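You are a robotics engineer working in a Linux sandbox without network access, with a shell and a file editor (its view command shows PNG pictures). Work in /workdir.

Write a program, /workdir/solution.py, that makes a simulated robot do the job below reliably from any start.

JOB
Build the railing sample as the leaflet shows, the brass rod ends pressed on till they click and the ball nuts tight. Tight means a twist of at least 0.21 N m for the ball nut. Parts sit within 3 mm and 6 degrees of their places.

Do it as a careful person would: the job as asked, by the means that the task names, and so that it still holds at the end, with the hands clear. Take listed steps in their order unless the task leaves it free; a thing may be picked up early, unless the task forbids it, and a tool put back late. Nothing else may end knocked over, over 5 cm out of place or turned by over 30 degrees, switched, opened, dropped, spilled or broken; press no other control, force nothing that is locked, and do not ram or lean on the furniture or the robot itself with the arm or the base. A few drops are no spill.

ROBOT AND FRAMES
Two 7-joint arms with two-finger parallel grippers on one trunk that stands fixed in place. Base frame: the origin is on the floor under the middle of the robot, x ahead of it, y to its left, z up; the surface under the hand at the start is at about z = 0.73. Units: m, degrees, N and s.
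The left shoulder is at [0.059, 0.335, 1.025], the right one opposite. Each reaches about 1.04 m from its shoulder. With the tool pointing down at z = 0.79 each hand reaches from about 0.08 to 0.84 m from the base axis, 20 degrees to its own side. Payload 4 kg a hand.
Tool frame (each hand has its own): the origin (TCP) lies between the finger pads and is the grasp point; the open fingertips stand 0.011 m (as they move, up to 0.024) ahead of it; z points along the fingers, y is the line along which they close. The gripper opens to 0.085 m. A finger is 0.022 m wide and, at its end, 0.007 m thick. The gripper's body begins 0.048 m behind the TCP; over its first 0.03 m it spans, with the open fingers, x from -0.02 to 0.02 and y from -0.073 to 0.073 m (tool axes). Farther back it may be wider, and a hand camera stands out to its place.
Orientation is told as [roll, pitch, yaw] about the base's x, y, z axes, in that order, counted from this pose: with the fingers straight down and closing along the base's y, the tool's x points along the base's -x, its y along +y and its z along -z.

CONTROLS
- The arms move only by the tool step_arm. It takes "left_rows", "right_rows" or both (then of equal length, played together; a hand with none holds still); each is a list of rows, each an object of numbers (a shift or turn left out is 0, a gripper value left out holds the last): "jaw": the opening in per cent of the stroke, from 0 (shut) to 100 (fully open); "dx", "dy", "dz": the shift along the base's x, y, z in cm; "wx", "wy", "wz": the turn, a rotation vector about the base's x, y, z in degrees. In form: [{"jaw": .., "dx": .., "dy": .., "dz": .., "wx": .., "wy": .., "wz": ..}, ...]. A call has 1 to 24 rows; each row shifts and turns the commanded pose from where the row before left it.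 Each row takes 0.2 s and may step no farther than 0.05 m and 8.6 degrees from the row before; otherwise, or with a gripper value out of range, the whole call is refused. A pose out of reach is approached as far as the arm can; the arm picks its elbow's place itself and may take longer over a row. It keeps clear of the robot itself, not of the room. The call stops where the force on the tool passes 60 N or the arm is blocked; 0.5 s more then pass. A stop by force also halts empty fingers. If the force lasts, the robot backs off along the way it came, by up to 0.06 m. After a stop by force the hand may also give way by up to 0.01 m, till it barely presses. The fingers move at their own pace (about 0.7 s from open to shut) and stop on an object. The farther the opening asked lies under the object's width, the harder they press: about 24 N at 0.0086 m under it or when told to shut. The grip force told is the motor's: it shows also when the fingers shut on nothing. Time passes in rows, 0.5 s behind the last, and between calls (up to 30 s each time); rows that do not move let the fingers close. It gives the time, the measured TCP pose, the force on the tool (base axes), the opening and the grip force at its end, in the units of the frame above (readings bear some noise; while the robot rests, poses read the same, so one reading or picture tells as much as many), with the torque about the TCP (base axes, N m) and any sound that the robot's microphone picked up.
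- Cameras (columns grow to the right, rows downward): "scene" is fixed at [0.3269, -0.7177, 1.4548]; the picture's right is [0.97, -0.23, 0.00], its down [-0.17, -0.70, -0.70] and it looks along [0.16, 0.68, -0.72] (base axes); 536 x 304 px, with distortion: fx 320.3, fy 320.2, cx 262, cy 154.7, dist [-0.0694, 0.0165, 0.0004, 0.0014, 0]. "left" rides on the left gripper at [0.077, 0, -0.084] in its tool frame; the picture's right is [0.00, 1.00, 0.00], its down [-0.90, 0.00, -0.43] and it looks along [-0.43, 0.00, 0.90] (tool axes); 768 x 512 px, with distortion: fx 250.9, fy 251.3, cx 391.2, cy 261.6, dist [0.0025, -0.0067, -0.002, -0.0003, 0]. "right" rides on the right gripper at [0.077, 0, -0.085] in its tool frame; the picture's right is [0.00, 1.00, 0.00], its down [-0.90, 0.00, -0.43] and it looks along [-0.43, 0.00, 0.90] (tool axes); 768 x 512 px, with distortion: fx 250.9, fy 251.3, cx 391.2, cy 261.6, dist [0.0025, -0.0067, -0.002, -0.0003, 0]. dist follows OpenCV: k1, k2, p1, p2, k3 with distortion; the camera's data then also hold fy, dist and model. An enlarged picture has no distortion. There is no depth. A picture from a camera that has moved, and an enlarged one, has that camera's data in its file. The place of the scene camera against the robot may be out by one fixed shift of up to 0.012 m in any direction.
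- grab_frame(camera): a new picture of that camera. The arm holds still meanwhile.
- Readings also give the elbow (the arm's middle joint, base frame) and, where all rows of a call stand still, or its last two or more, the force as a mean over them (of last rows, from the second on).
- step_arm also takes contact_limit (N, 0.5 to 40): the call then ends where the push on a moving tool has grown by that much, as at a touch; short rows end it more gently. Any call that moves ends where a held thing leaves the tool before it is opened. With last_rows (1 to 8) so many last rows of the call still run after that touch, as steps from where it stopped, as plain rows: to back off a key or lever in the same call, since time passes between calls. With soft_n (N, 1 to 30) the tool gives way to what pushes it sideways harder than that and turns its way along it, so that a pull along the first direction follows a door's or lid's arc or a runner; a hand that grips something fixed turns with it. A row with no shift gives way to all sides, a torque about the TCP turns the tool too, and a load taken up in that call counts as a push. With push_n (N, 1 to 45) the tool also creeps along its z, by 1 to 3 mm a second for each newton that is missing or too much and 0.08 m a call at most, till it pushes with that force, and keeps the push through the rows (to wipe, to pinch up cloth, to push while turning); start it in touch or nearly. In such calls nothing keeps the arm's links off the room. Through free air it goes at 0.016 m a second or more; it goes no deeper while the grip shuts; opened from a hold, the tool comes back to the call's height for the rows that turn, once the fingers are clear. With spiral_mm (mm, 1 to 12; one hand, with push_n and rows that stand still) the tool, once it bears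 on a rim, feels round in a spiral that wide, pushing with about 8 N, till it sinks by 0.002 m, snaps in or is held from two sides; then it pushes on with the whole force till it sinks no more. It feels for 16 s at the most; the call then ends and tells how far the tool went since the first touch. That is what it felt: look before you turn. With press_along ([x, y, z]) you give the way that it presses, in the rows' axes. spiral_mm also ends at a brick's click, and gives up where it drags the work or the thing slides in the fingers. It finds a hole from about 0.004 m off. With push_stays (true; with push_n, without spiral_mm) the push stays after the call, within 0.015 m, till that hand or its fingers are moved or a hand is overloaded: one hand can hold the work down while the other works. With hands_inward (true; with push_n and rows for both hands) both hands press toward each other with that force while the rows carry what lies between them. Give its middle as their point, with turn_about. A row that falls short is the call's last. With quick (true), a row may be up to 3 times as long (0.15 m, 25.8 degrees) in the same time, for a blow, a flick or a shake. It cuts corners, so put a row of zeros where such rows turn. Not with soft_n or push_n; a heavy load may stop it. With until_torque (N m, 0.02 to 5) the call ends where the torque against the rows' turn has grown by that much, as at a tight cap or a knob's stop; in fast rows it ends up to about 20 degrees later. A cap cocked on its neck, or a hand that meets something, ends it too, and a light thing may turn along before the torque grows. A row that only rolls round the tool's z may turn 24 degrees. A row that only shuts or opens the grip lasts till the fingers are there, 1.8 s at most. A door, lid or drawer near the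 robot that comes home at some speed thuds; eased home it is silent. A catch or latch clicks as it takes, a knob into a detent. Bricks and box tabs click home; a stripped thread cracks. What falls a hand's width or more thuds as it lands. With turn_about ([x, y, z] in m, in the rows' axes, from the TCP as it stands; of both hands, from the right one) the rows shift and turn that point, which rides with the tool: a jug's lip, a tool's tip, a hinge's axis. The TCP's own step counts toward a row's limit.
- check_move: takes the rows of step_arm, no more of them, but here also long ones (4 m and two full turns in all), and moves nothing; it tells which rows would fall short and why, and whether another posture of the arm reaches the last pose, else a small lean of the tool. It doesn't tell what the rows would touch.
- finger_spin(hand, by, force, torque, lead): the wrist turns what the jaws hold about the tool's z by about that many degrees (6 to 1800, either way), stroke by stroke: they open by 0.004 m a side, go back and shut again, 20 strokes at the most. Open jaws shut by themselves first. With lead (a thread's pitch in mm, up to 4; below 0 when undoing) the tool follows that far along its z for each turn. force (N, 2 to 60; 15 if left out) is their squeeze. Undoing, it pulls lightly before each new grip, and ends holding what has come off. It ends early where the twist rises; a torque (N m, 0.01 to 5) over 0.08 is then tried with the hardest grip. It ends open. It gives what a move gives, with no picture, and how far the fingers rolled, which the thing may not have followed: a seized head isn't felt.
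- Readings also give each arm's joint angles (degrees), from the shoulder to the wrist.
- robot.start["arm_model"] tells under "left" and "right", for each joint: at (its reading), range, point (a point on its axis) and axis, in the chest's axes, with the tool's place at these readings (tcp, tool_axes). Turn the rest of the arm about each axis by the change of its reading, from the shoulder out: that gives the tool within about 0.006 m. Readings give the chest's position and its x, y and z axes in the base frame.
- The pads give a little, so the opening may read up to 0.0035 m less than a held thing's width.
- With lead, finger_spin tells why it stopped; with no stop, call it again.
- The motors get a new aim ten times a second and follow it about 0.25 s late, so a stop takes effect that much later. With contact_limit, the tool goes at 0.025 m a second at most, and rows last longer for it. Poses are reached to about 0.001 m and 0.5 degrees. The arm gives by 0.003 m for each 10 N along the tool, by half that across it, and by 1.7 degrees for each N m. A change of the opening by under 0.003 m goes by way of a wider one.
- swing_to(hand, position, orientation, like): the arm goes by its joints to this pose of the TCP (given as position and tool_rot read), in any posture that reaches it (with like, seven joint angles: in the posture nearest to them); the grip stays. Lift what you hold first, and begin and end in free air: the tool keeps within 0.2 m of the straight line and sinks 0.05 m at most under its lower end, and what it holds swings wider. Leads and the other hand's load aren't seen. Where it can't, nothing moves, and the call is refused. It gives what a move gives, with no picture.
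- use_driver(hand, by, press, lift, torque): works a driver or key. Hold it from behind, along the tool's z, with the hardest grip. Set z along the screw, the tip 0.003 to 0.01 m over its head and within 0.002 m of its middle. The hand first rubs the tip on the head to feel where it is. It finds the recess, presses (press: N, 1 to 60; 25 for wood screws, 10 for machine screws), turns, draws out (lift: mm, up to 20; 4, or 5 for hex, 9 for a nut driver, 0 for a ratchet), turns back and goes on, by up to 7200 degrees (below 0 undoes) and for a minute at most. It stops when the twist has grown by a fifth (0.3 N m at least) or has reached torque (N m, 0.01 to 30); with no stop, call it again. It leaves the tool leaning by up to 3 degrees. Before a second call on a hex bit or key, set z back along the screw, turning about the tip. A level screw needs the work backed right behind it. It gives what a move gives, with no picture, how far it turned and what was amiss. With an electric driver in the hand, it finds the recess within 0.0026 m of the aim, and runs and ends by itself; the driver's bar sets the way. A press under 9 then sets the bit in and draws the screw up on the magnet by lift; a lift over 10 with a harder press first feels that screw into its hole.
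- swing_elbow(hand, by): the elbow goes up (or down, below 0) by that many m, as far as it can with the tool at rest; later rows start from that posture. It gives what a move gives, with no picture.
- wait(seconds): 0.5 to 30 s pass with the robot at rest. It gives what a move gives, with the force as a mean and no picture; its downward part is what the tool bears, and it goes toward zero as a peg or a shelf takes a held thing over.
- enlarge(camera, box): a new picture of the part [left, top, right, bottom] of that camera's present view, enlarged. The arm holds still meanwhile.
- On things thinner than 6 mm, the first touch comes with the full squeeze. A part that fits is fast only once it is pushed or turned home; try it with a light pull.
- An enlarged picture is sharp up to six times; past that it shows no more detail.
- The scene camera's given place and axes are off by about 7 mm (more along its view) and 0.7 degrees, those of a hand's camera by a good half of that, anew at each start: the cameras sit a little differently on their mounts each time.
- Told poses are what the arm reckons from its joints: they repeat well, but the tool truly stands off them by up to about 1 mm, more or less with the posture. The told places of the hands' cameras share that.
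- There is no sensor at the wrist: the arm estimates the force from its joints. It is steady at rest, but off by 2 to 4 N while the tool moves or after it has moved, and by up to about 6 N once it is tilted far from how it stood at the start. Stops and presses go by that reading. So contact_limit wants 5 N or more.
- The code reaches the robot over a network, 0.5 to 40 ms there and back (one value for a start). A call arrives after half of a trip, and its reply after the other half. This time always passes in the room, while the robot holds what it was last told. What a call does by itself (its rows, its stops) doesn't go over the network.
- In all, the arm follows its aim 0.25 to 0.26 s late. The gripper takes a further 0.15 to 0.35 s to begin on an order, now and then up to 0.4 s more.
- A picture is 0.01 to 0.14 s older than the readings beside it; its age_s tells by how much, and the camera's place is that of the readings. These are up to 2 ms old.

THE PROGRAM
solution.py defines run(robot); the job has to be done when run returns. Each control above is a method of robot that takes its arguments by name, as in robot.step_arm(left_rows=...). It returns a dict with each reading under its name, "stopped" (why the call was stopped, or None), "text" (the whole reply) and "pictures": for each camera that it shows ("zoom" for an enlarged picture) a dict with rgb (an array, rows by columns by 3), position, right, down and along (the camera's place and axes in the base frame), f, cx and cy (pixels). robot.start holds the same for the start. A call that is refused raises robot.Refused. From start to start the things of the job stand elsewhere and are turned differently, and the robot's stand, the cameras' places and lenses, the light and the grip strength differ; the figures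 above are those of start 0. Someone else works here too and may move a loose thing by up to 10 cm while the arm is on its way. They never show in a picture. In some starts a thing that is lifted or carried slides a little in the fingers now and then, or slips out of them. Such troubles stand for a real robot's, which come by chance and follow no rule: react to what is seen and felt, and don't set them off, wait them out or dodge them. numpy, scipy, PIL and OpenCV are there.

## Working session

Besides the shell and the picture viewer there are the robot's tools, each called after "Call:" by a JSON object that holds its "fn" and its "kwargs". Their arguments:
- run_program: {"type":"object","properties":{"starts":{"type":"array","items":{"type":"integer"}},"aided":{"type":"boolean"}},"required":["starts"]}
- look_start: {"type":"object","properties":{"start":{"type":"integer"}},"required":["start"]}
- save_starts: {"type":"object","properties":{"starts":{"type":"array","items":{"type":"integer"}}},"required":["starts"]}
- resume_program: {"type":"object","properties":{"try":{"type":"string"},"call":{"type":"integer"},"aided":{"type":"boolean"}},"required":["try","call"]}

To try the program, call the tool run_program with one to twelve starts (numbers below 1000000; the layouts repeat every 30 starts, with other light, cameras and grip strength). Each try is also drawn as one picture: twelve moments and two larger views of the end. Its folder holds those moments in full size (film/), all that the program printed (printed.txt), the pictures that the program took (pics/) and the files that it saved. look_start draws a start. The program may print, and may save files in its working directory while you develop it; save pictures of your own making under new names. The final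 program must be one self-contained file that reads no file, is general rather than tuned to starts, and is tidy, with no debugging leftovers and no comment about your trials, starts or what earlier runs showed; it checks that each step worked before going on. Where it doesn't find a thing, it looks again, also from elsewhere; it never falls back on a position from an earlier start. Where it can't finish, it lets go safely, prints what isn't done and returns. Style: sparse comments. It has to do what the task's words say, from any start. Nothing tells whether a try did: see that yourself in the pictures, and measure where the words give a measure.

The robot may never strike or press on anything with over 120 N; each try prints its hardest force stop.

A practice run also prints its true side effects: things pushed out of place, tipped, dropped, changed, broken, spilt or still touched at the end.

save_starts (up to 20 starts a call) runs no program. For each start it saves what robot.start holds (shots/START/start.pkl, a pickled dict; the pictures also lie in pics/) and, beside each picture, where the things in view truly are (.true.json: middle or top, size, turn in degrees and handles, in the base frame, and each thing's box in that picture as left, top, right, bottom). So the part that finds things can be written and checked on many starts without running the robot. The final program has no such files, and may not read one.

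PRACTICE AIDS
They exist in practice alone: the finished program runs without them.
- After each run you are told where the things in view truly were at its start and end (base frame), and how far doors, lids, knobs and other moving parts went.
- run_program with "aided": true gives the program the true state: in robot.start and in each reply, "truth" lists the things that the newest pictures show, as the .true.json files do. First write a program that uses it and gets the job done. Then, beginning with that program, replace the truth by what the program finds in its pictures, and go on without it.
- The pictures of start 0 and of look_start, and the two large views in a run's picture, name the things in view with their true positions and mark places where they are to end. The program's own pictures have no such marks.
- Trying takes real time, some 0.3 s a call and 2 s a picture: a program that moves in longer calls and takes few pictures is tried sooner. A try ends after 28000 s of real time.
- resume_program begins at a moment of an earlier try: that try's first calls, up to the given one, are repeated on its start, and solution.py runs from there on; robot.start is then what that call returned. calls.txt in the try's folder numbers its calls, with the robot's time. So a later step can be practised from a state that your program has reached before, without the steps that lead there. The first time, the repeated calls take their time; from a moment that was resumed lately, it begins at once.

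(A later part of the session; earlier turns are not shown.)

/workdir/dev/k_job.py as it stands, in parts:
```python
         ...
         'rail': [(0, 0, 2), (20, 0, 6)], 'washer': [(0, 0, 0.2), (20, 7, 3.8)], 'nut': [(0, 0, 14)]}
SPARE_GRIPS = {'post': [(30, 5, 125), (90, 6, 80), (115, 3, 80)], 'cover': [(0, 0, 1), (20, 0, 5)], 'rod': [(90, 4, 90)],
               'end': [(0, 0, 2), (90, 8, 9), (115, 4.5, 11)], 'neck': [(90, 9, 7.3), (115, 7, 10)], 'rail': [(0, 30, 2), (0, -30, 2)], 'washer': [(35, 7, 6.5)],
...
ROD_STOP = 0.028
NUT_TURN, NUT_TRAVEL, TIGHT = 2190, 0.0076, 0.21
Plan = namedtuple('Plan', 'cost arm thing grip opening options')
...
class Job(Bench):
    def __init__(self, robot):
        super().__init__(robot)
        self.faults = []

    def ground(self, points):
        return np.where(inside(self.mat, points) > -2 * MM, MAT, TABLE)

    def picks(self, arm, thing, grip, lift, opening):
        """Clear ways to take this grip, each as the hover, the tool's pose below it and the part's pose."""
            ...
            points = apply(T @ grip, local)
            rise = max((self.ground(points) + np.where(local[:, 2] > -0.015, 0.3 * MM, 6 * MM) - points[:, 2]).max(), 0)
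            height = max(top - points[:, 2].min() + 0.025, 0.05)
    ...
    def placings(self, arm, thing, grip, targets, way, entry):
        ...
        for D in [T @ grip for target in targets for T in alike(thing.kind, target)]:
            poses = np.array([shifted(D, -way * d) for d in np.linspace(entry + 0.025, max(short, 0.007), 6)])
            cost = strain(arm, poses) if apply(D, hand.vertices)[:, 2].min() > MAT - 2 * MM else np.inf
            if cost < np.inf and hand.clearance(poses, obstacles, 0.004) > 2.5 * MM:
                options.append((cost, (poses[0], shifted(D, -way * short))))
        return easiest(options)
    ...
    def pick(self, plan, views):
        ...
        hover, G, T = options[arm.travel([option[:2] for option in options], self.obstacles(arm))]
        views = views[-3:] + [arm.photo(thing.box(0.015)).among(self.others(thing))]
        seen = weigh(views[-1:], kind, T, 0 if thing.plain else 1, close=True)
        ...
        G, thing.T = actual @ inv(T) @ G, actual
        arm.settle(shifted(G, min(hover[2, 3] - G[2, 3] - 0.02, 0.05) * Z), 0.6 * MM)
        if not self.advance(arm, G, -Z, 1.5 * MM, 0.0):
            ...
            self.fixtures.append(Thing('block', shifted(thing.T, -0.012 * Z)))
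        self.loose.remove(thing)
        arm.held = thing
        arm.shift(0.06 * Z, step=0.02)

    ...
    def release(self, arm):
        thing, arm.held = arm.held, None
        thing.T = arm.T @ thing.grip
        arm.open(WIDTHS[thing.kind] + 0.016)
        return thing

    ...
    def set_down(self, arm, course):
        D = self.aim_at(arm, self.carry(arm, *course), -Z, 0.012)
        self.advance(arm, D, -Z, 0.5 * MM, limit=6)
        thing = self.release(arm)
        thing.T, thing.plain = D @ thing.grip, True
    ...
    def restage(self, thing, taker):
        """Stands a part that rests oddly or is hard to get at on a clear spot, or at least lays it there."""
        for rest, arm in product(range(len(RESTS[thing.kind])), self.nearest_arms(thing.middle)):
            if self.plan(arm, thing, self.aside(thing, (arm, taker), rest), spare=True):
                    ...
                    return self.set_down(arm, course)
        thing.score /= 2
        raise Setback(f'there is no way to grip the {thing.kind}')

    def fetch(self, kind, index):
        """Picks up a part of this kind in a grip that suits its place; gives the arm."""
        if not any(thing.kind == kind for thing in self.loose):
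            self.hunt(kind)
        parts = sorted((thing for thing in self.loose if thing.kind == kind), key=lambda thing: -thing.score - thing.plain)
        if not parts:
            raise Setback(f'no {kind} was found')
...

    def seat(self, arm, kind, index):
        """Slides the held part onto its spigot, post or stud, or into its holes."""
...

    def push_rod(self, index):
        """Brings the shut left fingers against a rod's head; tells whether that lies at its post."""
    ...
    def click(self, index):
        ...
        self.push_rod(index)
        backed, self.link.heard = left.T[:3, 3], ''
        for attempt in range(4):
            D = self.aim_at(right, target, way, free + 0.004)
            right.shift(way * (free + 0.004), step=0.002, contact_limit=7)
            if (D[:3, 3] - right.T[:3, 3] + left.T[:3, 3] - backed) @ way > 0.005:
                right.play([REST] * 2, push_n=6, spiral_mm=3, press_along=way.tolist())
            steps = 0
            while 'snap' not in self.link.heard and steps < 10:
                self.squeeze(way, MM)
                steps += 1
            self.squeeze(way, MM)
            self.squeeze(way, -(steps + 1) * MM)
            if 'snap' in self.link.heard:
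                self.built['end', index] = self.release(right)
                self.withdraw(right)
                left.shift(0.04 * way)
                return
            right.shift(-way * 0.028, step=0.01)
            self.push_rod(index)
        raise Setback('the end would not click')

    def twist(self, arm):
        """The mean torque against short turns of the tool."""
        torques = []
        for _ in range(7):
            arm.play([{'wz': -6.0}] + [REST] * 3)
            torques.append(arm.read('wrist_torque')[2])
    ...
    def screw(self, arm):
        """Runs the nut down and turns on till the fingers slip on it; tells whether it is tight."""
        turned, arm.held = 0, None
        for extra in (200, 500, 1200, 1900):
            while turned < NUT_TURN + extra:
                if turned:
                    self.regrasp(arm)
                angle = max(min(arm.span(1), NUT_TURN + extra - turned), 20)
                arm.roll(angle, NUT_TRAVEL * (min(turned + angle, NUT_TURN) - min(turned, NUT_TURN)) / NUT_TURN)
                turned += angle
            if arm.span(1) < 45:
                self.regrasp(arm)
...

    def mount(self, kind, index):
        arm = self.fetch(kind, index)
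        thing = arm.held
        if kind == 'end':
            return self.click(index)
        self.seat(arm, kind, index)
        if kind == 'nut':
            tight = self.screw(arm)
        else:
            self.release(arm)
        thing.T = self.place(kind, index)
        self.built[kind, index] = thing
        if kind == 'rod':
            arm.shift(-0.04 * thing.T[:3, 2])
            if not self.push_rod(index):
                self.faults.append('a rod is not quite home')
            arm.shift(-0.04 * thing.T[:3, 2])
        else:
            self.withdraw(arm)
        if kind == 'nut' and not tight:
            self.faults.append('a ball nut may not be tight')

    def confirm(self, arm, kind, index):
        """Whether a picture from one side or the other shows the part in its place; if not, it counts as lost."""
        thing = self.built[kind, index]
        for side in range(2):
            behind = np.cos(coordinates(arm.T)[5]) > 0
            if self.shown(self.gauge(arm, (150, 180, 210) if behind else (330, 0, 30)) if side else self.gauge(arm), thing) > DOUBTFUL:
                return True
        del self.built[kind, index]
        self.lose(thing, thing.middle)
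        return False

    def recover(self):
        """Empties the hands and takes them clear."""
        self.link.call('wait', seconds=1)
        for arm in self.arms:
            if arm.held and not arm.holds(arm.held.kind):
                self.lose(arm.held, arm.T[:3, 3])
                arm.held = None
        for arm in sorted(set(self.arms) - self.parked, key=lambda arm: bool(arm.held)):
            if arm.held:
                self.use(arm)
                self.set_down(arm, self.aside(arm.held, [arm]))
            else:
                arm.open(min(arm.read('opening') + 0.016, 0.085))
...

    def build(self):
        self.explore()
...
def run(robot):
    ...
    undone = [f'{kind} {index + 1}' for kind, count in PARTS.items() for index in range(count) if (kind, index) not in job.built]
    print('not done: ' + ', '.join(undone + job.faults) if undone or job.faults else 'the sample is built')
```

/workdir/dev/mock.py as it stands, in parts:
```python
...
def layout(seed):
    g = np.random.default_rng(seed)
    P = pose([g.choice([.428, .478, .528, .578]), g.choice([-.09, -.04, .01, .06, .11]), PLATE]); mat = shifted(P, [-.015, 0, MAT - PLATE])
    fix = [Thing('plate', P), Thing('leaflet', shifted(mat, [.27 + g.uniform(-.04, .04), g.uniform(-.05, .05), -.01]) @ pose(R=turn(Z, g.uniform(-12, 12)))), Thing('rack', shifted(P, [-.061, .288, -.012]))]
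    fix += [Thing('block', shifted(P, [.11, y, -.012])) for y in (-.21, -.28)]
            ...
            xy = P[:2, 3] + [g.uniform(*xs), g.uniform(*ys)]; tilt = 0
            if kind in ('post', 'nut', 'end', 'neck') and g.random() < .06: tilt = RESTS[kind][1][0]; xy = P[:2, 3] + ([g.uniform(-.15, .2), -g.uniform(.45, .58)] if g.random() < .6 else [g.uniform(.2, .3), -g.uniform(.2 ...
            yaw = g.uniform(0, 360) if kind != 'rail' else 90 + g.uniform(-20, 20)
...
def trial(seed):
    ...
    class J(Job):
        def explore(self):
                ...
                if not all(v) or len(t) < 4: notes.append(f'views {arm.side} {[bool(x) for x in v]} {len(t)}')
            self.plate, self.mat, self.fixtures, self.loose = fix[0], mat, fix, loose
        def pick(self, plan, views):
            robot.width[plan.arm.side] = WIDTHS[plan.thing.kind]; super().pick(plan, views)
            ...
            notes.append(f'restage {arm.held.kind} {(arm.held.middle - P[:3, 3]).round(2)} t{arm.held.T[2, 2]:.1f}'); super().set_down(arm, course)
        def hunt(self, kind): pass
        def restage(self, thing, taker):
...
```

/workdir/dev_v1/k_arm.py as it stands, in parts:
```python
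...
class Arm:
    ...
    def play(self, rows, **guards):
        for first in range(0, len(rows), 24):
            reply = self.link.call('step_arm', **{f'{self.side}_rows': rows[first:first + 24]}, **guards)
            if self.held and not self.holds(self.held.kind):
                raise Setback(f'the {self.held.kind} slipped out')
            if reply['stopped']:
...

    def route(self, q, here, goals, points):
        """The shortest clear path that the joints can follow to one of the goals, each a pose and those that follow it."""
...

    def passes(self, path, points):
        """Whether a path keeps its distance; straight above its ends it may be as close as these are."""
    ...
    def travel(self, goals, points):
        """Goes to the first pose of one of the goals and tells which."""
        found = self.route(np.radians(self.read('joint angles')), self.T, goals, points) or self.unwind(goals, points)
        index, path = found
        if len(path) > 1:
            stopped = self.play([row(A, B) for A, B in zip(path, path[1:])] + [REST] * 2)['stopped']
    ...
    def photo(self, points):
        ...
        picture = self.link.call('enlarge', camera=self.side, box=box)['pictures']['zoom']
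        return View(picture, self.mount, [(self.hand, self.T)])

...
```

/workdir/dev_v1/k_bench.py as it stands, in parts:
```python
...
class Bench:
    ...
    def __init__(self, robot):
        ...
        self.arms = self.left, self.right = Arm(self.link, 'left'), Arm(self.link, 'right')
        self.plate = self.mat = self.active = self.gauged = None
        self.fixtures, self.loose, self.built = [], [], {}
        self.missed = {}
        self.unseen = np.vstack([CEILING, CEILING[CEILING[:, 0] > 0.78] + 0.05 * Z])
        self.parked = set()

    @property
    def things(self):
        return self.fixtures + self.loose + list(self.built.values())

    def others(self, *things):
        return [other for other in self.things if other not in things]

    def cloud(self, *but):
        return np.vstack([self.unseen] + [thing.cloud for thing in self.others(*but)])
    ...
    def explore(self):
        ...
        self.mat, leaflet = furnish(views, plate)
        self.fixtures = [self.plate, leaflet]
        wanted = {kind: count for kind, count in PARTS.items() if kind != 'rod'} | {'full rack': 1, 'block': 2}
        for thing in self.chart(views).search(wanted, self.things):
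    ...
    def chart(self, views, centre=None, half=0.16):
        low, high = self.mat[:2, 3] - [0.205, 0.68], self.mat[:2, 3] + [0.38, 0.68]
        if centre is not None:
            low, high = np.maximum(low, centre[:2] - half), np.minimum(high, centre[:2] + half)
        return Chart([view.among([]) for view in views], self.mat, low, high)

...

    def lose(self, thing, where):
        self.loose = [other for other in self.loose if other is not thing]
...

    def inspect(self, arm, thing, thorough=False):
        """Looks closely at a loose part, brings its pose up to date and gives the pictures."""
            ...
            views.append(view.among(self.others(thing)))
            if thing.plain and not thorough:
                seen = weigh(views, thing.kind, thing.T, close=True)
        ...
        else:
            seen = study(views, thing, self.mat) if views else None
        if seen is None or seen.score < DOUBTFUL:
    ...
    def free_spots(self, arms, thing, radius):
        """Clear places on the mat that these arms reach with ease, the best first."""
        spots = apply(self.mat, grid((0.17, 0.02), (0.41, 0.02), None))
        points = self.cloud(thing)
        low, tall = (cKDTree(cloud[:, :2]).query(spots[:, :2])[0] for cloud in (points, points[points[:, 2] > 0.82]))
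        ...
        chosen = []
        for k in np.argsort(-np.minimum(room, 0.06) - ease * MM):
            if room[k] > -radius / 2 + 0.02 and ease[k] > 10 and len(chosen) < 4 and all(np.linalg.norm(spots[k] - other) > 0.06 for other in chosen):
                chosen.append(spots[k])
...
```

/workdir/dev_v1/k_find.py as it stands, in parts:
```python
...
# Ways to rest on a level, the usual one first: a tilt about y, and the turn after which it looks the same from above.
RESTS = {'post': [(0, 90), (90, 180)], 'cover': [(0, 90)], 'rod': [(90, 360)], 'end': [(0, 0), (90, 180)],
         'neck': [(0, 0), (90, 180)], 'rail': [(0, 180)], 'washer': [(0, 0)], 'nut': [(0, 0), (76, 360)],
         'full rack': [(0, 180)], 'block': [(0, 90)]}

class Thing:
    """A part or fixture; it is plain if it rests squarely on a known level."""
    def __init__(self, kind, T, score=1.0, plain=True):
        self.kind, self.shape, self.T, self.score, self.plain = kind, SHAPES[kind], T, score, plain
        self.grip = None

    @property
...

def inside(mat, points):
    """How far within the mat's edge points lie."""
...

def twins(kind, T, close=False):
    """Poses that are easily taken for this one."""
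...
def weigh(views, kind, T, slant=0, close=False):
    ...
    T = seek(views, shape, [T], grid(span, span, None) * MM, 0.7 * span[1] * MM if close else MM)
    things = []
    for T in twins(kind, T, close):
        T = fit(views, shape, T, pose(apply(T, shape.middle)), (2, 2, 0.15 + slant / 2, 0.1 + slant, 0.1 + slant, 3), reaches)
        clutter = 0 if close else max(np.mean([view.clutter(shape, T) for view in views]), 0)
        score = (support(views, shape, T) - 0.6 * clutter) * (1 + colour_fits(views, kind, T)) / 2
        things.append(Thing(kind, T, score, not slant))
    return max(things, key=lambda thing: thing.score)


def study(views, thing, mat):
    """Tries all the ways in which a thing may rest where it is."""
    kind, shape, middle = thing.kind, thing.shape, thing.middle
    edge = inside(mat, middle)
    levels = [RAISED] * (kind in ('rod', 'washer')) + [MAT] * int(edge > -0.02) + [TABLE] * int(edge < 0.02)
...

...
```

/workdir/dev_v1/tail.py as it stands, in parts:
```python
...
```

```bash
cd /workdir/dev; python - <<'E'
def sub(s,a,b,n=1):
    assert s.count(a)>=1,(a,s.count(a))
    assert n!=1 or s.count(a)==1,(a,s.count(a))
    return s.replace(a,b)
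def between(s,a,b,new):
    i=s.index(a); j=s.index(b,i) if b else len(s); return s[:i]+new+s[j:]
# ---------------- find
s=open('k_find.py').read()
s=between(s,"RESTS = {","class Thing","""RESTS = {'post': [(0, 90), (90, 180)], 'cover': [(0, 90), (90, 360), (180, 90)], 'rod': [(91.1, 360)],
         'end': [(0, 0), (90, 180)], 'neck': [(0, 0), (90, 180)], 'rail': [(0, 180), (90, 360)],
         'washer': [(0, 0), (90, 360), (180, 0)], 'nut': [(0, 0), (76, 360)], 'full rack': [(0, 180)], 'block': [(0, 90)]}


""")
s=sub(s,"'rail': [(0, 180), (90, 360)]","'rail': [(0, 180)]")
s=sub(s,"        self.grip = None\n","        self.grip, self.doubted = None, False\n")
s=between(s,"def inside(mat","def twins",'''def inside(thing, points):
    """How far within the edge of the mat or the plate points lie."""
    return (thing.shape.high[:2] - np.abs((points[..., :2] - thing.T[:2, 3]) @ thing.T[:2, :2])).min(axis=-1)


class Ground:
    """The levels on which things lie."""

    def __init__(self, mat, plate):
        self.mat, self.plate = mat, plate

    def height(self, points):
        return np.select([inside(self.plate, points) > -3 * MM, inside(self.mat, points) > -2 * MM], [PLATE + 2.5 * MM, MAT], TABLE)

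    def bears(self, level, points, margin):
        if level == TABLE:
            return inside(self.mat, points) < margin
        return inside(self.plate if level == PLATE else self.mat, points) > -margin


def rests(kind):
    """The tilts, periods and levels at which a kind may rest, the usual one first."""
    stands = {'rod': [(90, 360, RAISED)], 'washer': [(0, 0, RAISED)]}
    return stands.get(kind, []) + [(*rest, level) for rest, level in product(RESTS[kind], (MAT, TABLE, PLATE))]


''')
s=sub(s,"""    things = []
    for T in twins(kind, T, close):
        T = fit(views, shape, T, pose(apply(T, shape.middle)), (2, 2, 0.15 + slant / 2, 0.1 + slant, 0.1 + slant, 3), reaches)
""","""    things = []
    for T in twins(kind, T, close):
        T = fit(views, shape, T, pose(apply(T, shape.middle)), (2, 2, 0.15 + slant / 2, 0.1 + slant, 0.1 + slant, 3), reaches)
""")
s=sub(s,"    return max(things, key=lambda thing: thing.score)\n","    return max(things, key=lambda thing: thing.score + 0.025 * thing.T[2, 2])\n")
s=sub(s,"def study(views, thing, mat):","def study(views, thing, ground):")
s=sub(s,"""    edge = inside(mat, middle)
    levels = [RAISED] * (kind in ('rod', 'washer')) + [MAT] * int(edge > -0.02) + [TABLE] * int(edge < 0.02)
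""","")
s=sub(s,"""    for (tilt, period), level in product(RESTS[kind], levels):
        yaws = heading + np.arange(0, period + 1, 10 if shape.radius < 0.05 else 90)
        poses = [resting(shape, turn(Z, yaw) @ turn(Y, tilt), middle[:2], level) for yaw in yaws]
        square.append(weigh(views, kind, seek(views, shape, poses, shifts, MM), close=True))
""","""    for tilt, period, level in rests(kind):
        if ground.bears(level, middle, 0.02):
            yaws = heading + np.arange(0, period + 1, 10 if shape.radius < 0.05 else 90)
            poses = [resting(shape, turn(Z, yaw) @ turn(Y, tilt), middle[:2], level) for yaw in yaws]
            square.append(weigh(views, kind, seek(views, shape, poses, shifts, MM), close=True))
""")
s=sub(s,"""    def __init__(self, views, mat, low, high):
        self.views, self.mat, self.low = [copy(view) for view in views], mat, np.asarray(low)""","""    def __init__(self, views, ground, low, high):
        self.views, self.ground, self.low = [copy(view) for view in views], ground, np.asarray(low)""")
s=sub(s,"""        borne = inside(self.mat, self.places) * (1 if level > TABLE else -1) > -0.01
        peaks = (best == ndimage.maximum_filter(best, 9)) & (best > 0.05) & borne & (self.free > 0)
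""","""        peaks = (best == ndimage.maximum_filter(best, 9)) & (best > 0.05) & borne
""")
s=sub(s,"""        T = resting(shape, tilt, np.zeros(2), level)
        points, tangents""","""        borne = self.ground.bears(level, self.places, 0.01) & (self.free > 0)
        if borne.sum() < 2000:
            return []
        T = resting(shape, tilt, np.zeros(2), level)
        points, tangents""")
s=sub(s,"""                levels = [RAISED] * (kind in ('rod', 'washer')) + [MAT, TABLE]
                for (tilt, period), level in list(product(RESTS[kind], levels))[:ways] if missing else ():
""","""                for tilt, period, level in rests(kind)[:ways] if missing else ():
""")
s=sub(s,"    return mat, Thing('leaflet'","    return Thing('mat', mat), Thing('leaflet'")
s=sub(s,'''"""The mat's pose and the leaflet behind it."""''','''"""The mat and the leaflet behind it."""''')
open('k_find.py','w').write(s)

# ---------------- arm
s=open('k_arm.py').read()
s=between(s,"    def route(self","    def passes(",'''    def ways(self, start, last):
        """Corners of plain paths between two sets of coordinates; a load may stay low till it is near its goal."""
        span = np.linalg.norm(last[:2] - start[:2])
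        for height in np.unique(np.maximum([0, start[2] + 0.025, 0.86, 0.93, 1.0, 1.07, 1.15], min(start[2], last[2]))):
            a, b = (np.r_[c[:2], max(c[2], height), c[3:]] for c in (start, last))
            upright = (a + b) / 2 * [1, 1, 1, 0, 0, 1]
            for via in ([], [upright], [np.r_[self.home()[:2], upright[2:]]]):
                yield [start, a, *via, b, last]
            for short, turned in product((0.08, 0.14, 0.22), (a, b)) if self.held and b[2] > a[2] + 0.07 else ():
                foot = b[:2] + (a - b)[:2] * short / max(span, short)
                yield [start, a, np.r_[foot, a[2], turned[3:]], np.r_[foot, b[2:]], b, last]

    @staticmethod
    def detours(start, last, count):
        """Corners of paths that wander at random."""
        for _ in range(count):
            a, b = (c + np.eye(6)[2] * np.random.choice([0, 0.03, 0.08, 0.2]) for c in (start, last))
            vias = np.linspace(a, b, 4)[1:3] + np.random.normal(0, [0.1, 0.1, 0.07, 0.3, 0.3, 0.7], (2, 6))
            yield [start, a, *vias, b, last]

    def route(self, q, here, goals, points, wander=False):
        """The best clear path that the joints can follow to one of the goals, each a pose and those that follow it."""
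        start, options = coordinates(here), []
        for index, (first, *others) in enumerate(goals):
            end = coordinates(first)
            tail = [coordinates(T) for T in others]
            for c in tail:
                c[5] = end[5] + (c[5] - end[5] + np.pi) % (2 * np.pi) - np.pi
            spin = (end[5] - start[5]) % (2 * np.pi)
            for yaw in (spin, spin - 2 * np.pi):
                last, *rest = [c + np.eye(6)[5] * (start[5] + yaw - end[5]) for c in [end] + tail]
                beyond = polyline([last] + rest)[1:]
                for corners in self.detours(start, last, 250 // len(goals) + 1) if wander else self.ways(start, last):
                    path = polyline(corners)
                    aloft = np.linalg.norm(np.diff(path[:, :2, 3], axis=0), axis=1) @ np.maximum(path[1:, 2, 3] - 0.8, 0)
                    options.append((index, len(path), len(path) + 400 * aloft * bool(self.held), np.vstack([path, beyond])))
        longest = max(len(path) for *_, path in options)
        padded = np.array([path[np.minimum(np.arange(longest), len(path) - 1)] for *_, path in options])
        room = self.chain.room(self.chain.follow(np.tile(q, (len(options), 1)), padded))
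        least = (room - np.minimum(room[:, :1] - 5, 0)).min(axis=1)
        costs = np.array([option[2] for option in options]) + np.maximum(20 - room[:, -1], 0) + np.maximum(12 - least, 0)
        for k in np.argsort(costs):
            index, count, _, path = options[k]
            if least[k] > 1 and self.passes(path[:count], points):
                return index, path[:count]
        return None

    def find_way(self, goals, points):
        q = np.radians(self.read('joint angles'))
        return self.route(q, self.T, goals, points) or self.route(q, self.T, goals, points, True)

''')
s=sub(s,"""        found = self.route(np.radians(self.read('joint angles')), self.T, goals, points) or self.unwind(goals, points)
        index, path = found
""","""        index, path = self.find_way(goals, points) or self.unwind(goals, points)
""")
s=sub(s,"""                    found = self.route(np.radians(self.read('joint angles')), self.T, goals, points)
                    if found:
""","""                    if found := self.find_way(goals, points):
""")
s=sub(s,"""        found = self.route(np.radians(self.read('joint angles')), self.T, goals, points)
        if found is None:""","""        found = self.find_way(goals, points)
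        if found is None:""")
s=sub(s,"""            reply = self.link.call('step_arm', **{f'{self.side}_rows': rows[first:first + 24]}, **guards)
            if self.held and not self.holds(self.held.kind):
                raise""","""            before = self.T
            reply = self.link.call('step_arm', **{f'{self.side}_rows': rows[first:first + 24]}, **guards)
            if self.held and not self.holds(self.held.kind):
                back = (before - self.T)[:3, 3]
                self.held.T = shifted(self.T @ self.held.grip, back * 0.05 / max(np.linalg.norm(back), 0.05))
                raise""")
s=sub(s,"return View(picture, self.mount, [(self.hand, self.T)])","return View(picture, self.mount, [(hand_shape(round(self.read('opening') / MM) + 2), self.T)])")
s=sub(s,"hand_shape(round(self.read('opening') / MM) + 2)","hand_shape(self.opening + 2)")
s=sub(s,"""    @property
    def hand(self):
        return hand_shape(int(round(float(self.read('opening')) / MM)))
""","""    @property
    def opening(self):
        return round(float(self.read('opening')) / MM)

    @property
    def hand(self):
        return hand_shape(self.opening)
""")
open('k_arm.py','w').write(s)

# ---------------- bench
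s=open('k_bench.py').read()
s=sub(s,"self.plate = self.mat = self.active = self.gauged = None","self.plate = self.mat = self.ground = self.active = self.gauged = None")
s=sub(s,"        self.missed = {}\n","        self.missed, self.phantoms = {}, []\n")
s=sub(s,"        self.fixtures = [self.plate, leaflet]\n","        self.ground, self.fixtures = Ground(self.mat, self.plate), [self.plate, leaflet]\n")
s=sub(s,"self.mat[:2, 3] - [0.205, 0.68], self.mat[:2, 3] + [0.38, 0.68]","self.mat.middle[:2] - [0.205, 0.68], self.mat.middle[:2] + [0.38, 0.68]")
s=sub(s,"for view in views], self.mat, low, high)","for view in views], self.ground, low, high)")
s=between(s,"    def lose(self","    def inspect(",'''    def lose(self, thing):
        self.loose = [other for other in self.loose if other is not thing]
        self.missed.setdefault(thing.kind, np.r_[thing.middle[:2], MAT])

    def hunt(self, kind):
        """Looks for a missing part, first where it was missed and then all over the bench."""
        spot, known = self.missed.pop(kind, None), self.others(self.plate) + self.phantoms
        if spot is not None:
            arm = self.nearest_arms(spot)[0]
            self.use(arm)
            half = 0.13 + SHAPES[kind].radius
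            views = list(self.circle(arm, rect(half, half, MAT, *spot[:2]), 0.3))
            found = self.chart(views, spot, half).search({kind: 1}, known) if views else []
            if found and found[0].score > 0.3:
                self.loose += found
                return
        views, jitter = [], np.random.uniform(-0.05, 0.05, 2)
        for arm in self.nearest_arms(self.plate.middle):
            self.use(arm)
            views += self.tiles(arm, self.plate.middle[:2] + jitter, (0.07, 0.24, 0.41, 0.58))
        self.loose += self.chart(views).search(self.lacking(), known)

''')
s=sub(s,"def inspect(self, arm, thing, thorough=False):","def inspect(self, arm, thing):")
s=sub(s,"if thing.plain and not thorough:","if thing.plain:")
s=sub(s,"study(views, thing, self.mat)","study(views, thing, self.ground)")
s=sub(s,"""            self.lose(thing, thing.middle)
            raise Setback(f'the {thing.kind} is not where""","""            self.lose(thing)
            self.phantoms.append(thing)
            raise Setback(f'the {thing.kind} is not where""")
s=sub(s,"""        spots = apply(self.mat, grid((0.17, 0.02), (0.41, 0.02), None))
""","""        spots = apply(self.mat.T, grid((0.17, 0.02), (0.41, 0.02), None))
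""")
s=sub(s,"""        for k in np.argsort(-np.minimum(room, 0.06) - ease * MM):
""","""        for k in np.argsort(-np.minimum(room, 0.06) - np.minimum(ease, 30) * MM - np.minimum(inside(self.mat, spots), 0.12) / 3):
""")
open('k_bench.py','w').write(s)
E
grep -n "self.mat\|lose(" k_bench.py k_job.py
```

```text
k_bench.py:15:        self.plate = self.mat = self.ground = self.active = self.gauged = None
k_bench.py:116:        self.mat, leaflet = furnish(views, plate)
k_bench.py:117:        self.ground, self.fixtures = Ground(self.mat, self.plate), [self.plate, leaflet]
k_bench.py:127:        low, high = self.mat.middle[:2] - [0.205, 0.68], self.mat.middle[:2] + [0.38, 0.68]
k_bench.py:136:    def lose(self, thing):
k_bench.py:171:            self.lose(thing)
k_bench.py:226:        spots = apply(self.mat.T, grid((0.17, 0.02), (0.41, 0.02), None))
k_bench.py:229:        room = np.minimum.reduce([low, tall - 0.05, inside(self.mat, spots) + 0.02]) - radius
k_bench.py:232:        for k in np.argsort(-np.minimum(room, 0.06) - np.minimum(ease, 30) * MM - np.minimum(inside(self.mat, spots), 0.12) / 3):
k_job.py:72:        return np.where(inside(self.mat, points) > -2 * MM, MAT, TABLE)
k_job.py:373:        self.lose(thing, thing.middle)
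k_job.py:381:                self.lose(arm.held, arm.T[:3, 3])
```

```bash
cd /workdir/dev; cat > ed.py <<'E'
def sub(s,a,b,n=1):
    assert s.count(a)>=1,(a,s.count(a))
    assert n!=1 or s.count(a)==1,(a,s.count(a))
    return s.replace(a,b)
def between(s,a,b,new):
    i=s.index(a); j=s.index(b,i) if b else len(s); return s[:i]+new+s[j:]
E
python - <<'E'
from ed import *
s=open('k_find.py').read()
s=sub(s,"self.grip, self.doubted = None, False","self.grip, self.failures = None, 0")
open('k_find.py','w').write(s)
s=open('k_job.py').read()
s=between(s,"SPARE_GRIPS =","PERIODS","""SPARE_GRIPS = {'post': [(30, 5, 125), (90, 6, 80), (115, 3, 80)], 'cover': [(0, 0, 1), (20, 0, 5), (135, 2.4, 5.7)],
               'rod': [(90, 4, 90)], 'end': [(0, 0, 2), (90, 8, 9), (115, 4.5, 11), (150, 5.5, 14)],
               'neck': [(90, 9, 7.3), (115, 7, 10)], 'rail': [(0, 30, 2), (0, -30, 2)], 'washer': [(35, 7, 6.5), (135, 7.5, 0.6)],
               'nut': [(25, 4.5, 15.5), (45, 6.5, 18.6), (76, 10, 22.6), (100, 9, 27)]}
""")
s=sub(s,"NUT_TURN, NUT_TRAVEL, TIGHT = 2190, 0.0076, 0.21","NUT_TURN, NUT_TRAVEL, TIGHT = 2190, 0.0076, 0.21")
s=between(s,"    def ground(self","    def picks(","")
s=sub(s,"self.ground(points)","self.ground.height(points)")
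s=sub(s,"""            poses = np.array([shifted(D, -way * d) for d in np.linspace(entry + 0.025, max(short, 0.007), 6)])
            cost = strain(arm, poses) if apply(D, hand.vertices)[:, 2].min() > MAT - 2 * MM else np.inf
""","""            poses = np.array([shifted(D, -way * d) for d in np.linspace(entry + 0.025, max(short, 0.007), 6)])
            sunk = max(MAT - 2 * MM - apply(D, hand.vertices)[:, 2].min(), 0)
            cost = strain(arm, poses) + 3 * sunk / MM if sunk <= 0.012 * (thing is arm.held) else np.inf
""")
s=between(s,"        views = views[-3:] + [arm.photo","        arm.settle(shifted(G, min(","""        view = arm.photo(thing.box(0.015)).among(self.others(thing))
        seen = weigh(views[-3:] + [view], kind, T, 0 if thing.plain else 2, close=True)
        actual, thing.failures = nearest(kind, seen.T, T), thing.failures + 1
        if np.trace(actual[:3, :3].T @ T[:3, :3]) < 2.97 or np.linalg.norm(seen.middle - thing.middle) > 0.004:
            actual = T
        if support([view], thing.shape, actual) < DOUBTFUL and thing.failures % 3:
            thing.plain = False
            raise Setback(f'the {kind} does not lie as it seemed to')
        G, thing.T = actual @ inv(T) @ G, actual
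""")
s=sub(s,"""        self.loose.remove(thing)
        arm.held = thing
""","""        self.loose.remove(thing)
        arm.held, thing.failures = thing, 0
""")
s=sub(s,"""        self.advance(arm, D, -Z, 0.5 * MM, limit=6)
""","""        self.advance(arm, D, -Z, 0.5 * MM, 3 * MM, 6)
""")
s=sub(s,"product(range(len(RESTS[thing.kind])), self.nearest_arms","product(range(len(RESTS[thing.kind][:2])), self.nearest_arms")
s=sub(s,"""        thing.score /= 2
        raise Setback(f'there is no way""","""        thing.plain, thing.failures = False, thing.failures + 2
        raise Setback(f'there is no way""")
s=sub(s,"""        if not any(thing.kind == kind for thing in self.loose):
            self.hunt(kind)
        parts = sorted((thing for thing in self.loose if thing.kind == kind), key=lambda thing: -thing.score - thing.plain)
""","""        for thing in [thing for thing in self.loose if thing.failures > 4]:
            self.dismiss(thing)
        if kind in self.missed or not any(thing.kind == kind for thing in self.loose):
            self.hunt(kind)
        parts = [thing for thing in self.loose if thing.kind == kind]
        parts.sort(key=lambda thing: thing.failures - thing.score - thing.plain)
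""")
s=between(s,"    def seat(self","    def push_rod(",'''    def enter(self, arm, D, way):
        """Feels on to this pose and tells whether the part went in; a nut must also sink with its first turn."""
        kind = arm.held.kind
        if not self.advance(arm, D, way, 6 * MM if kind == 'rod' else 2 * MM):
            return False
        if kind == 'nut':
            angle = arm.span(1)
            arm.roll(angle, NUT_TRAVEL * angle / NUT_TURN)
            if arm.T[2, 3] - D[2, 3] + NUT_TRAVEL * angle / NUT_TURN > 1.6 * MM:
                arm.roll(-angle, -NUT_TRAVEL * angle / NUT_TURN)
                return False
        return True

    def seat(self, arm, kind, index):
        """Slides the held part onto its spigot, post or stud, or into its holes."""
        targets, way, free = self.approach(kind, index)
        target = self.carry(arm, targets, way, free)
        if kind == 'nut':
            arm.roll(-arm.span(-1))
        short = {'rod': ROD_STOP, 'nut': NUT_TRAVEL}.get(kind, 0.0)
        for offset in (0, np.cross(way, np.random.normal(0, MM, 3))):
            D = shifted(self.aim_at(arm, shifted(target, offset), way, free + 0.004), -way * short)
            if kind == 'cover':
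                self.advance(arm, shifted(D, -way * (POST_TOP + 0.004)), way, MM, 0.0)
            if self.enter(arm, D, way):
                return
            if kind != 'rod':
                arm.play([REST] * 2, push_n=8, spiral_mm=3, press_along=way.tolist())
                if self.enter(arm, D, way):
                    return
            arm.shift(way * ((D[:3, 3] - arm.T[:3, 3]) @ way + short - free - 0.024), step=0.01)
        raise Setback(f'the {kind} would not go home')

''')
s=between(s,"        backed, self.link.heard =","    def twist(",'''        backed, self.link.heard = left.T[:3, 3], ''
        for _ in range(2):
            D = self.aim_at(right, target, way, free + 0.004)

            def gap():
                return (D[:3, 3] - right.T[:3, 3] + left.T[:3, 3] - backed) @ way

            right.shift(way * (free + 0.004), step=0.002, contact_limit=7)
            if gap() > 0.005:
                right.play([REST] * 2, push_n=6, spiral_mm=3, press_along=way.tolist())
            steps = 1
            while 'snap' not in self.link.heard and steps < 8 and gap() < 0.005:
                self.squeeze(way, MM)
                steps += 1
            self.squeeze(way, MM)
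            self.squeeze(way, -steps * MM)
            if 'snap' in self.link.heard:
                self.built['end', index] = self.release(right)
                self.withdraw(right)
                left.shift(0.04 * way)
                return
            right.shift(-way * 0.028, step=0.01)
            self.push_rod(index)
        raise Setback('the end would not click')

''')
s=sub(s,"""        turned, arm.held = 0, None
        for extra in (200, 500, 1200, 1900):
            while turned < NUT_TURN + extra:
                if turned:
                    self.regrasp(arm)
""","""        turned = 270
        for extra in (200, 500, 1200, 2200):
            while turned < NUT_TURN + extra:
                self.regrasp(arm)
""")
s=sub(s,"if arm.span(1) < 45:","if arm.span(1) < 60:")
s=between(s,"    def mount(self","    def build(",'''    def mount(self, kind, index):
        arm = self.fetch(kind, index)
        if kind == 'end':
            return self.click(index)
        self.seat(arm, kind, index)
        thing = self.built[kind, index] = arm.held
        thing.T, arm.held = self.place(kind, index), None
        if kind == 'nut':
            self.slack.add(index)
            if self.screw(arm):
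                self.slack.remove(index)
        else:
            arm.open(WIDTHS[kind] + 0.016)
        if kind != 'rod':
            return self.withdraw(arm)
        for _ in range(3):
            arm.shift(-0.04 * thing.T[:3, 2])
            if self.push_rod(index):
                break
        arm.shift(-0.04 * thing.T[:3, 2])

    def spotted(self, thing):
        """Whether a picture from one side or the other shows the part in its place."""
        arm = self.active
        if self.shown(self.gauge(arm), thing) > DOUBTFUL:
            return True
        behind = np.cos(coordinates(arm.T)[5]) > 0
        return self.shown(self.gauge(arm, (150, 180, 210) if behind else (330, 0, 30)), thing) > DOUBTFUL

    def trace(self, kind, index):
        """A part that was lost close to its place may have fallen into it, or a nut onto its stud."""
        thing = Thing(kind, shifted(self.place(kind, index), NUT_TRAVEL * Z * (kind == 'nut')))
        if kind in self.missed and np.linalg.norm((self.missed[kind] - thing.middle)[:2]) < 0.07 and self.spotted(thing):
            del self.missed[kind]
            if kind == 'nut':
                self.loose.append(thing)
            else:
                self.built[kind, index] = thing

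    def let_go(self, arm):
        """Sets the held part down on a clear spot, or failing that wherever it first bears."""
        self.use(arm)
        for rest in range(len(RESTS[arm.held.kind][:2])):
            course = self.aside(arm.held, [arm], rest)
            if self.placings(arm, arm.held, inv(arm.held.grip), *course)[1]:
                with suppress(Setback):
                    return self.set_down(arm, course)
                break
        if arm.held:
            with suppress(Setback):
                arm.shift([0, 0, TABLE - arm.T[2, 3]], step=0.004, contact_limit=6)
            self.lose(self.release(arm))
            arm.shift(0.04 * Z, step=0.015)

    def recover(self):
        """Empties the hands and takes them clear."""
        self.link.call('wait', seconds=1)
        self.gauged = None
        for arm in sorted(set(self.arms) - self.parked, key=lambda arm: bool(arm.held)):
            if arm.held and not arm.holds(arm.held.kind):
                self.lose(arm.held)
                arm.held = None
            if arm.held:
                self.let_go(arm)
            else:
                arm.open(min(arm.read('opening') + 0.016, 0.085))
                if arm.clearance(arm.T[None], self.cloud()) < 0.015:
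                    self.withdraw(arm)

    def install(self, kind, index):
        self.phantoms = []
        for attempt in range(12):
            try:
                if attempt:
                    self.recover()
                    if (kind, index) not in self.built and kind != 'rod':
                        self.trace(kind, index)
                if (kind, index) not in self.built:
                    self.mount(kind, index)
                if self.spotted(self.built[kind, index]):
                    return
                self.lose(self.built.pop((kind, index)))
                print(f'{kind} {index + 1}: it does not show in its place')
            except Setback as setback:
                print(f'{kind} {index + 1}: {setback}')
        raise Setback(f'{kind} {index + 1} could not be fitted')

''')
s=sub(s,"        self.faults = []\n","        self.slack = set()\n")
s=sub(s,"""    print('not done: ' + ', '.join(undone + job.faults) if undone or job.faults else 'the sample is built')""","""    undone += [f'nut {index + 1} tight' for index in job.slack]
    print('not done: ' + ', '.join(undone) if undone else 'the sample is built')""")
s=sub(s,"""        if arm.held:
            with suppress(Setback):
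                arm.shift([0, 0, TABLE""","""        if arm.held and arm.holds(arm.held.kind):
            with suppress(Setback):
                arm.shift([0, 0, TABLE""")
s=sub(s,"""            self.lose(self.release(arm))
            arm.shift(0.04 * Z, step=0.015)
""","""        if arm.held:
            self.lose(self.release(arm))
            arm.shift(0.04 * Z, step=0.015)
""")
s=sub(s,"""        thing, arm.held = arm.held, None
        thing.T = arm.T @ thing.grip
        arm.open(WIDTHS[thing.kind] + 0.016)
""","""        thing, arm.held = arm.held, None
        thing.T = arm.T @ thing.grip
        arm.open(WIDTHS[thing.kind] + 0.016)
""")
open('k_job.py','w').write(s)
s=open('k_bench.py').read()
s=sub(s,"""            self.lose(thing)
            self.phantoms.append(thing)
""","""            self.dismiss(thing)
""")
s=sub(s,"    def hunt(self",'''    def dismiss(self, thing):
        """Takes a thing for a false sighting, which the next searches pass over."""
        self.lose(thing)
        self.phantoms.append(thing)

    def hunt(self''')
open('k_bench.py','w').write(s)
s=open('mock.py').read()
s=sub(s,"mat = shifted(P, [-.015, 0, MAT - PLATE])","mat = Thing('mat', shifted(P, [-.015, 0, MAT - PLATE]))")
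s=sub(s,"shifted(mat, [.27","shifted(mat.T, [.27")
s=sub(s,"fix[0], mat, fix, loose\n","fix[0], mat, fix, loose; self.ground = Ground(mat, fix[0])\n")
s=sub(s,"def hunt(self, kind): pass","def hunt(self, kind): self.missed.pop(kind, None)")
s=sub(s,"if kind in ('post', 'nut', 'end', 'neck') and g.random() < .06: tilt = RESTS[kind][1][0];","if kind in ('post', 'nut', 'end', 'neck', 'cover') and g.random() < .06: tilt = RESTS[kind][-1][0];")
open('mock.py','w').write(s)
s=open('tail.py').read()
s=s.replace("mat=J.mat","mat=J.mat.T").replace("mat=_ST['job'].mat","mat=_ST['job'].mat.T").replace("thing.T, mat, r.T","thing.T, mat.plate.T, r.T")
open('tail.py','w').write(s)
E
sh mk.sh None; sh pm.sh 1 2 3 4 5 6 7 8 9 10 11 12
```

```text
1714 clean.py
1 [0.478 0.01 ] t 829 calls 411 pics 90 cpu 48 ['restage nut [-0.02 -0.51 -0.01] t0.2']
2 [ 0.578 -0.04 ] t 839 calls 406 pics 92 cpu 58 ['restage nut [ 0.21 -0.34 -0.01] t0.2']
3 [ 0.578 -0.09 ] t 855 calls 419 pics 90 cpu 64 ['restage cover [ 0.16  0.04 -0.01] t1.0']
4 [0.528 0.11 ] t 855 calls 407 pics 92 cpu 54 ['restage cover [ 0.25 -0.41 -0.02] t-1.0']
5 [0.528 0.11 ] t 824 calls 401 pics 92 cpu 53 ['nut cost 11', 'restage nut [ 0.21 -0.42 -0.01] t0.2']
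6 [0.478 0.01 ] t 820 calls 397 pics 92 cpu 62 ['restage end [ 0.17 -0.49 -0.01] t0.0']
7 [0.578 0.06 ] t 947 calls 456 pics 106 cpu 72 ['restage cover [-0.04 -0.47 -0.02] t-1.0', 'restage cover [ 0.17 -0.56 -0.02] t-1.0', 'restage end [ 0.3  -0.42 -0.01] t0.0', 'end cost 27', 'restage end [-0.12 -0.34 -0.  ] t0.0', 'restage nut [ 0.05 -0.2   0.0
cover 2: the cover cannot be gripped as it lies
cover 2 could not be fitted
not done: cover 2, rod 1, rod 2, rod 3, end 1, end 2, end 3, neck 1, neck 2, rail 1, washer 1, washer 2, nut 1, nut 2
8 [ 0.528 -0.04 ] t 1033 calls 713 pics 173 cpu 84 ['restage cover [ 0.27 -0.45 -0.02] t-1.0', 'restage cover [ 0.03 -0.3   0.01] t0.0', 'restage cover [ 0.03 -0.3   0.01] t0.0', 'restage cover [ 0.03 -0.3   0.01] t-0.0', 'restage cover [ 0.03 -0.3   0.01] t0.
9 [0.478 0.11 ] t 843 calls 400 pics 92 cpu 60 ['neck cost 14', 'restage nut [-0.13 -0.47 -0.01] t0.2']
10 [0.578 0.11 ] t 865 calls 410 pics 94 cpu 53 ['restage nut [ 0.01 -0.17  0.01] t1.0']
11 [ 0.428 -0.09 ] t 776 calls 377 pics 89 cpu 53 ['rod cost 9', 'nut cost 10']
12 [ 0.528 -0.04 ] t 871 calls 408 pics 92 cpu 53 ['restage end [ 0.11 -0.57 -0.01] t0.0']
```

```bash
cd /workdir; ls; ls dev; wc -l dev/k_*.py solution.py
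```

```text
dev
dev_v1
pics
runs
shots
solution.py
start0
cal.pkl
cal_old.pkl
clean.py
dv.py
ed.py
k_arm.py
k_bench.py
k_find.py
k_job.py
k_kin.py
k_parts.py
k_vis.py
lib.py
mk.sh
mock.py
mont.py
p1.py
p10.py
p11.py
p12.py
p13.py
p14.py
p2.py
p3.py
p4.py
p5.py
p6.py
p7.py
p8.py
p9.py
par.sh
pm.sh
probe2.py
probe3.py
probe_lib.py
rl.py
t_a.py
t_all.py
t_ba.py
t_cal.py
t_cal2.py
t_dims.py
t_dims2.py
t_find.py
t_fing.py
t_fix.py
t_flip.py
t_leaf.py
t_pinv.py
t_place.py
t_rg.py
t_rg2.py
t_rg3.py
t_route.py
t_shown.py
t_x.py
tail.py
x_rg.py
   275 dev/k_arm.py
   239 dev/k_bench.py
   271 dev/k_find.py
   476 dev/k_job.py
   122 dev/k_kin.py
    55 dev/k_parts.py
   276 dev/k_vis.py
  1795 solution.py
  3509 total
```

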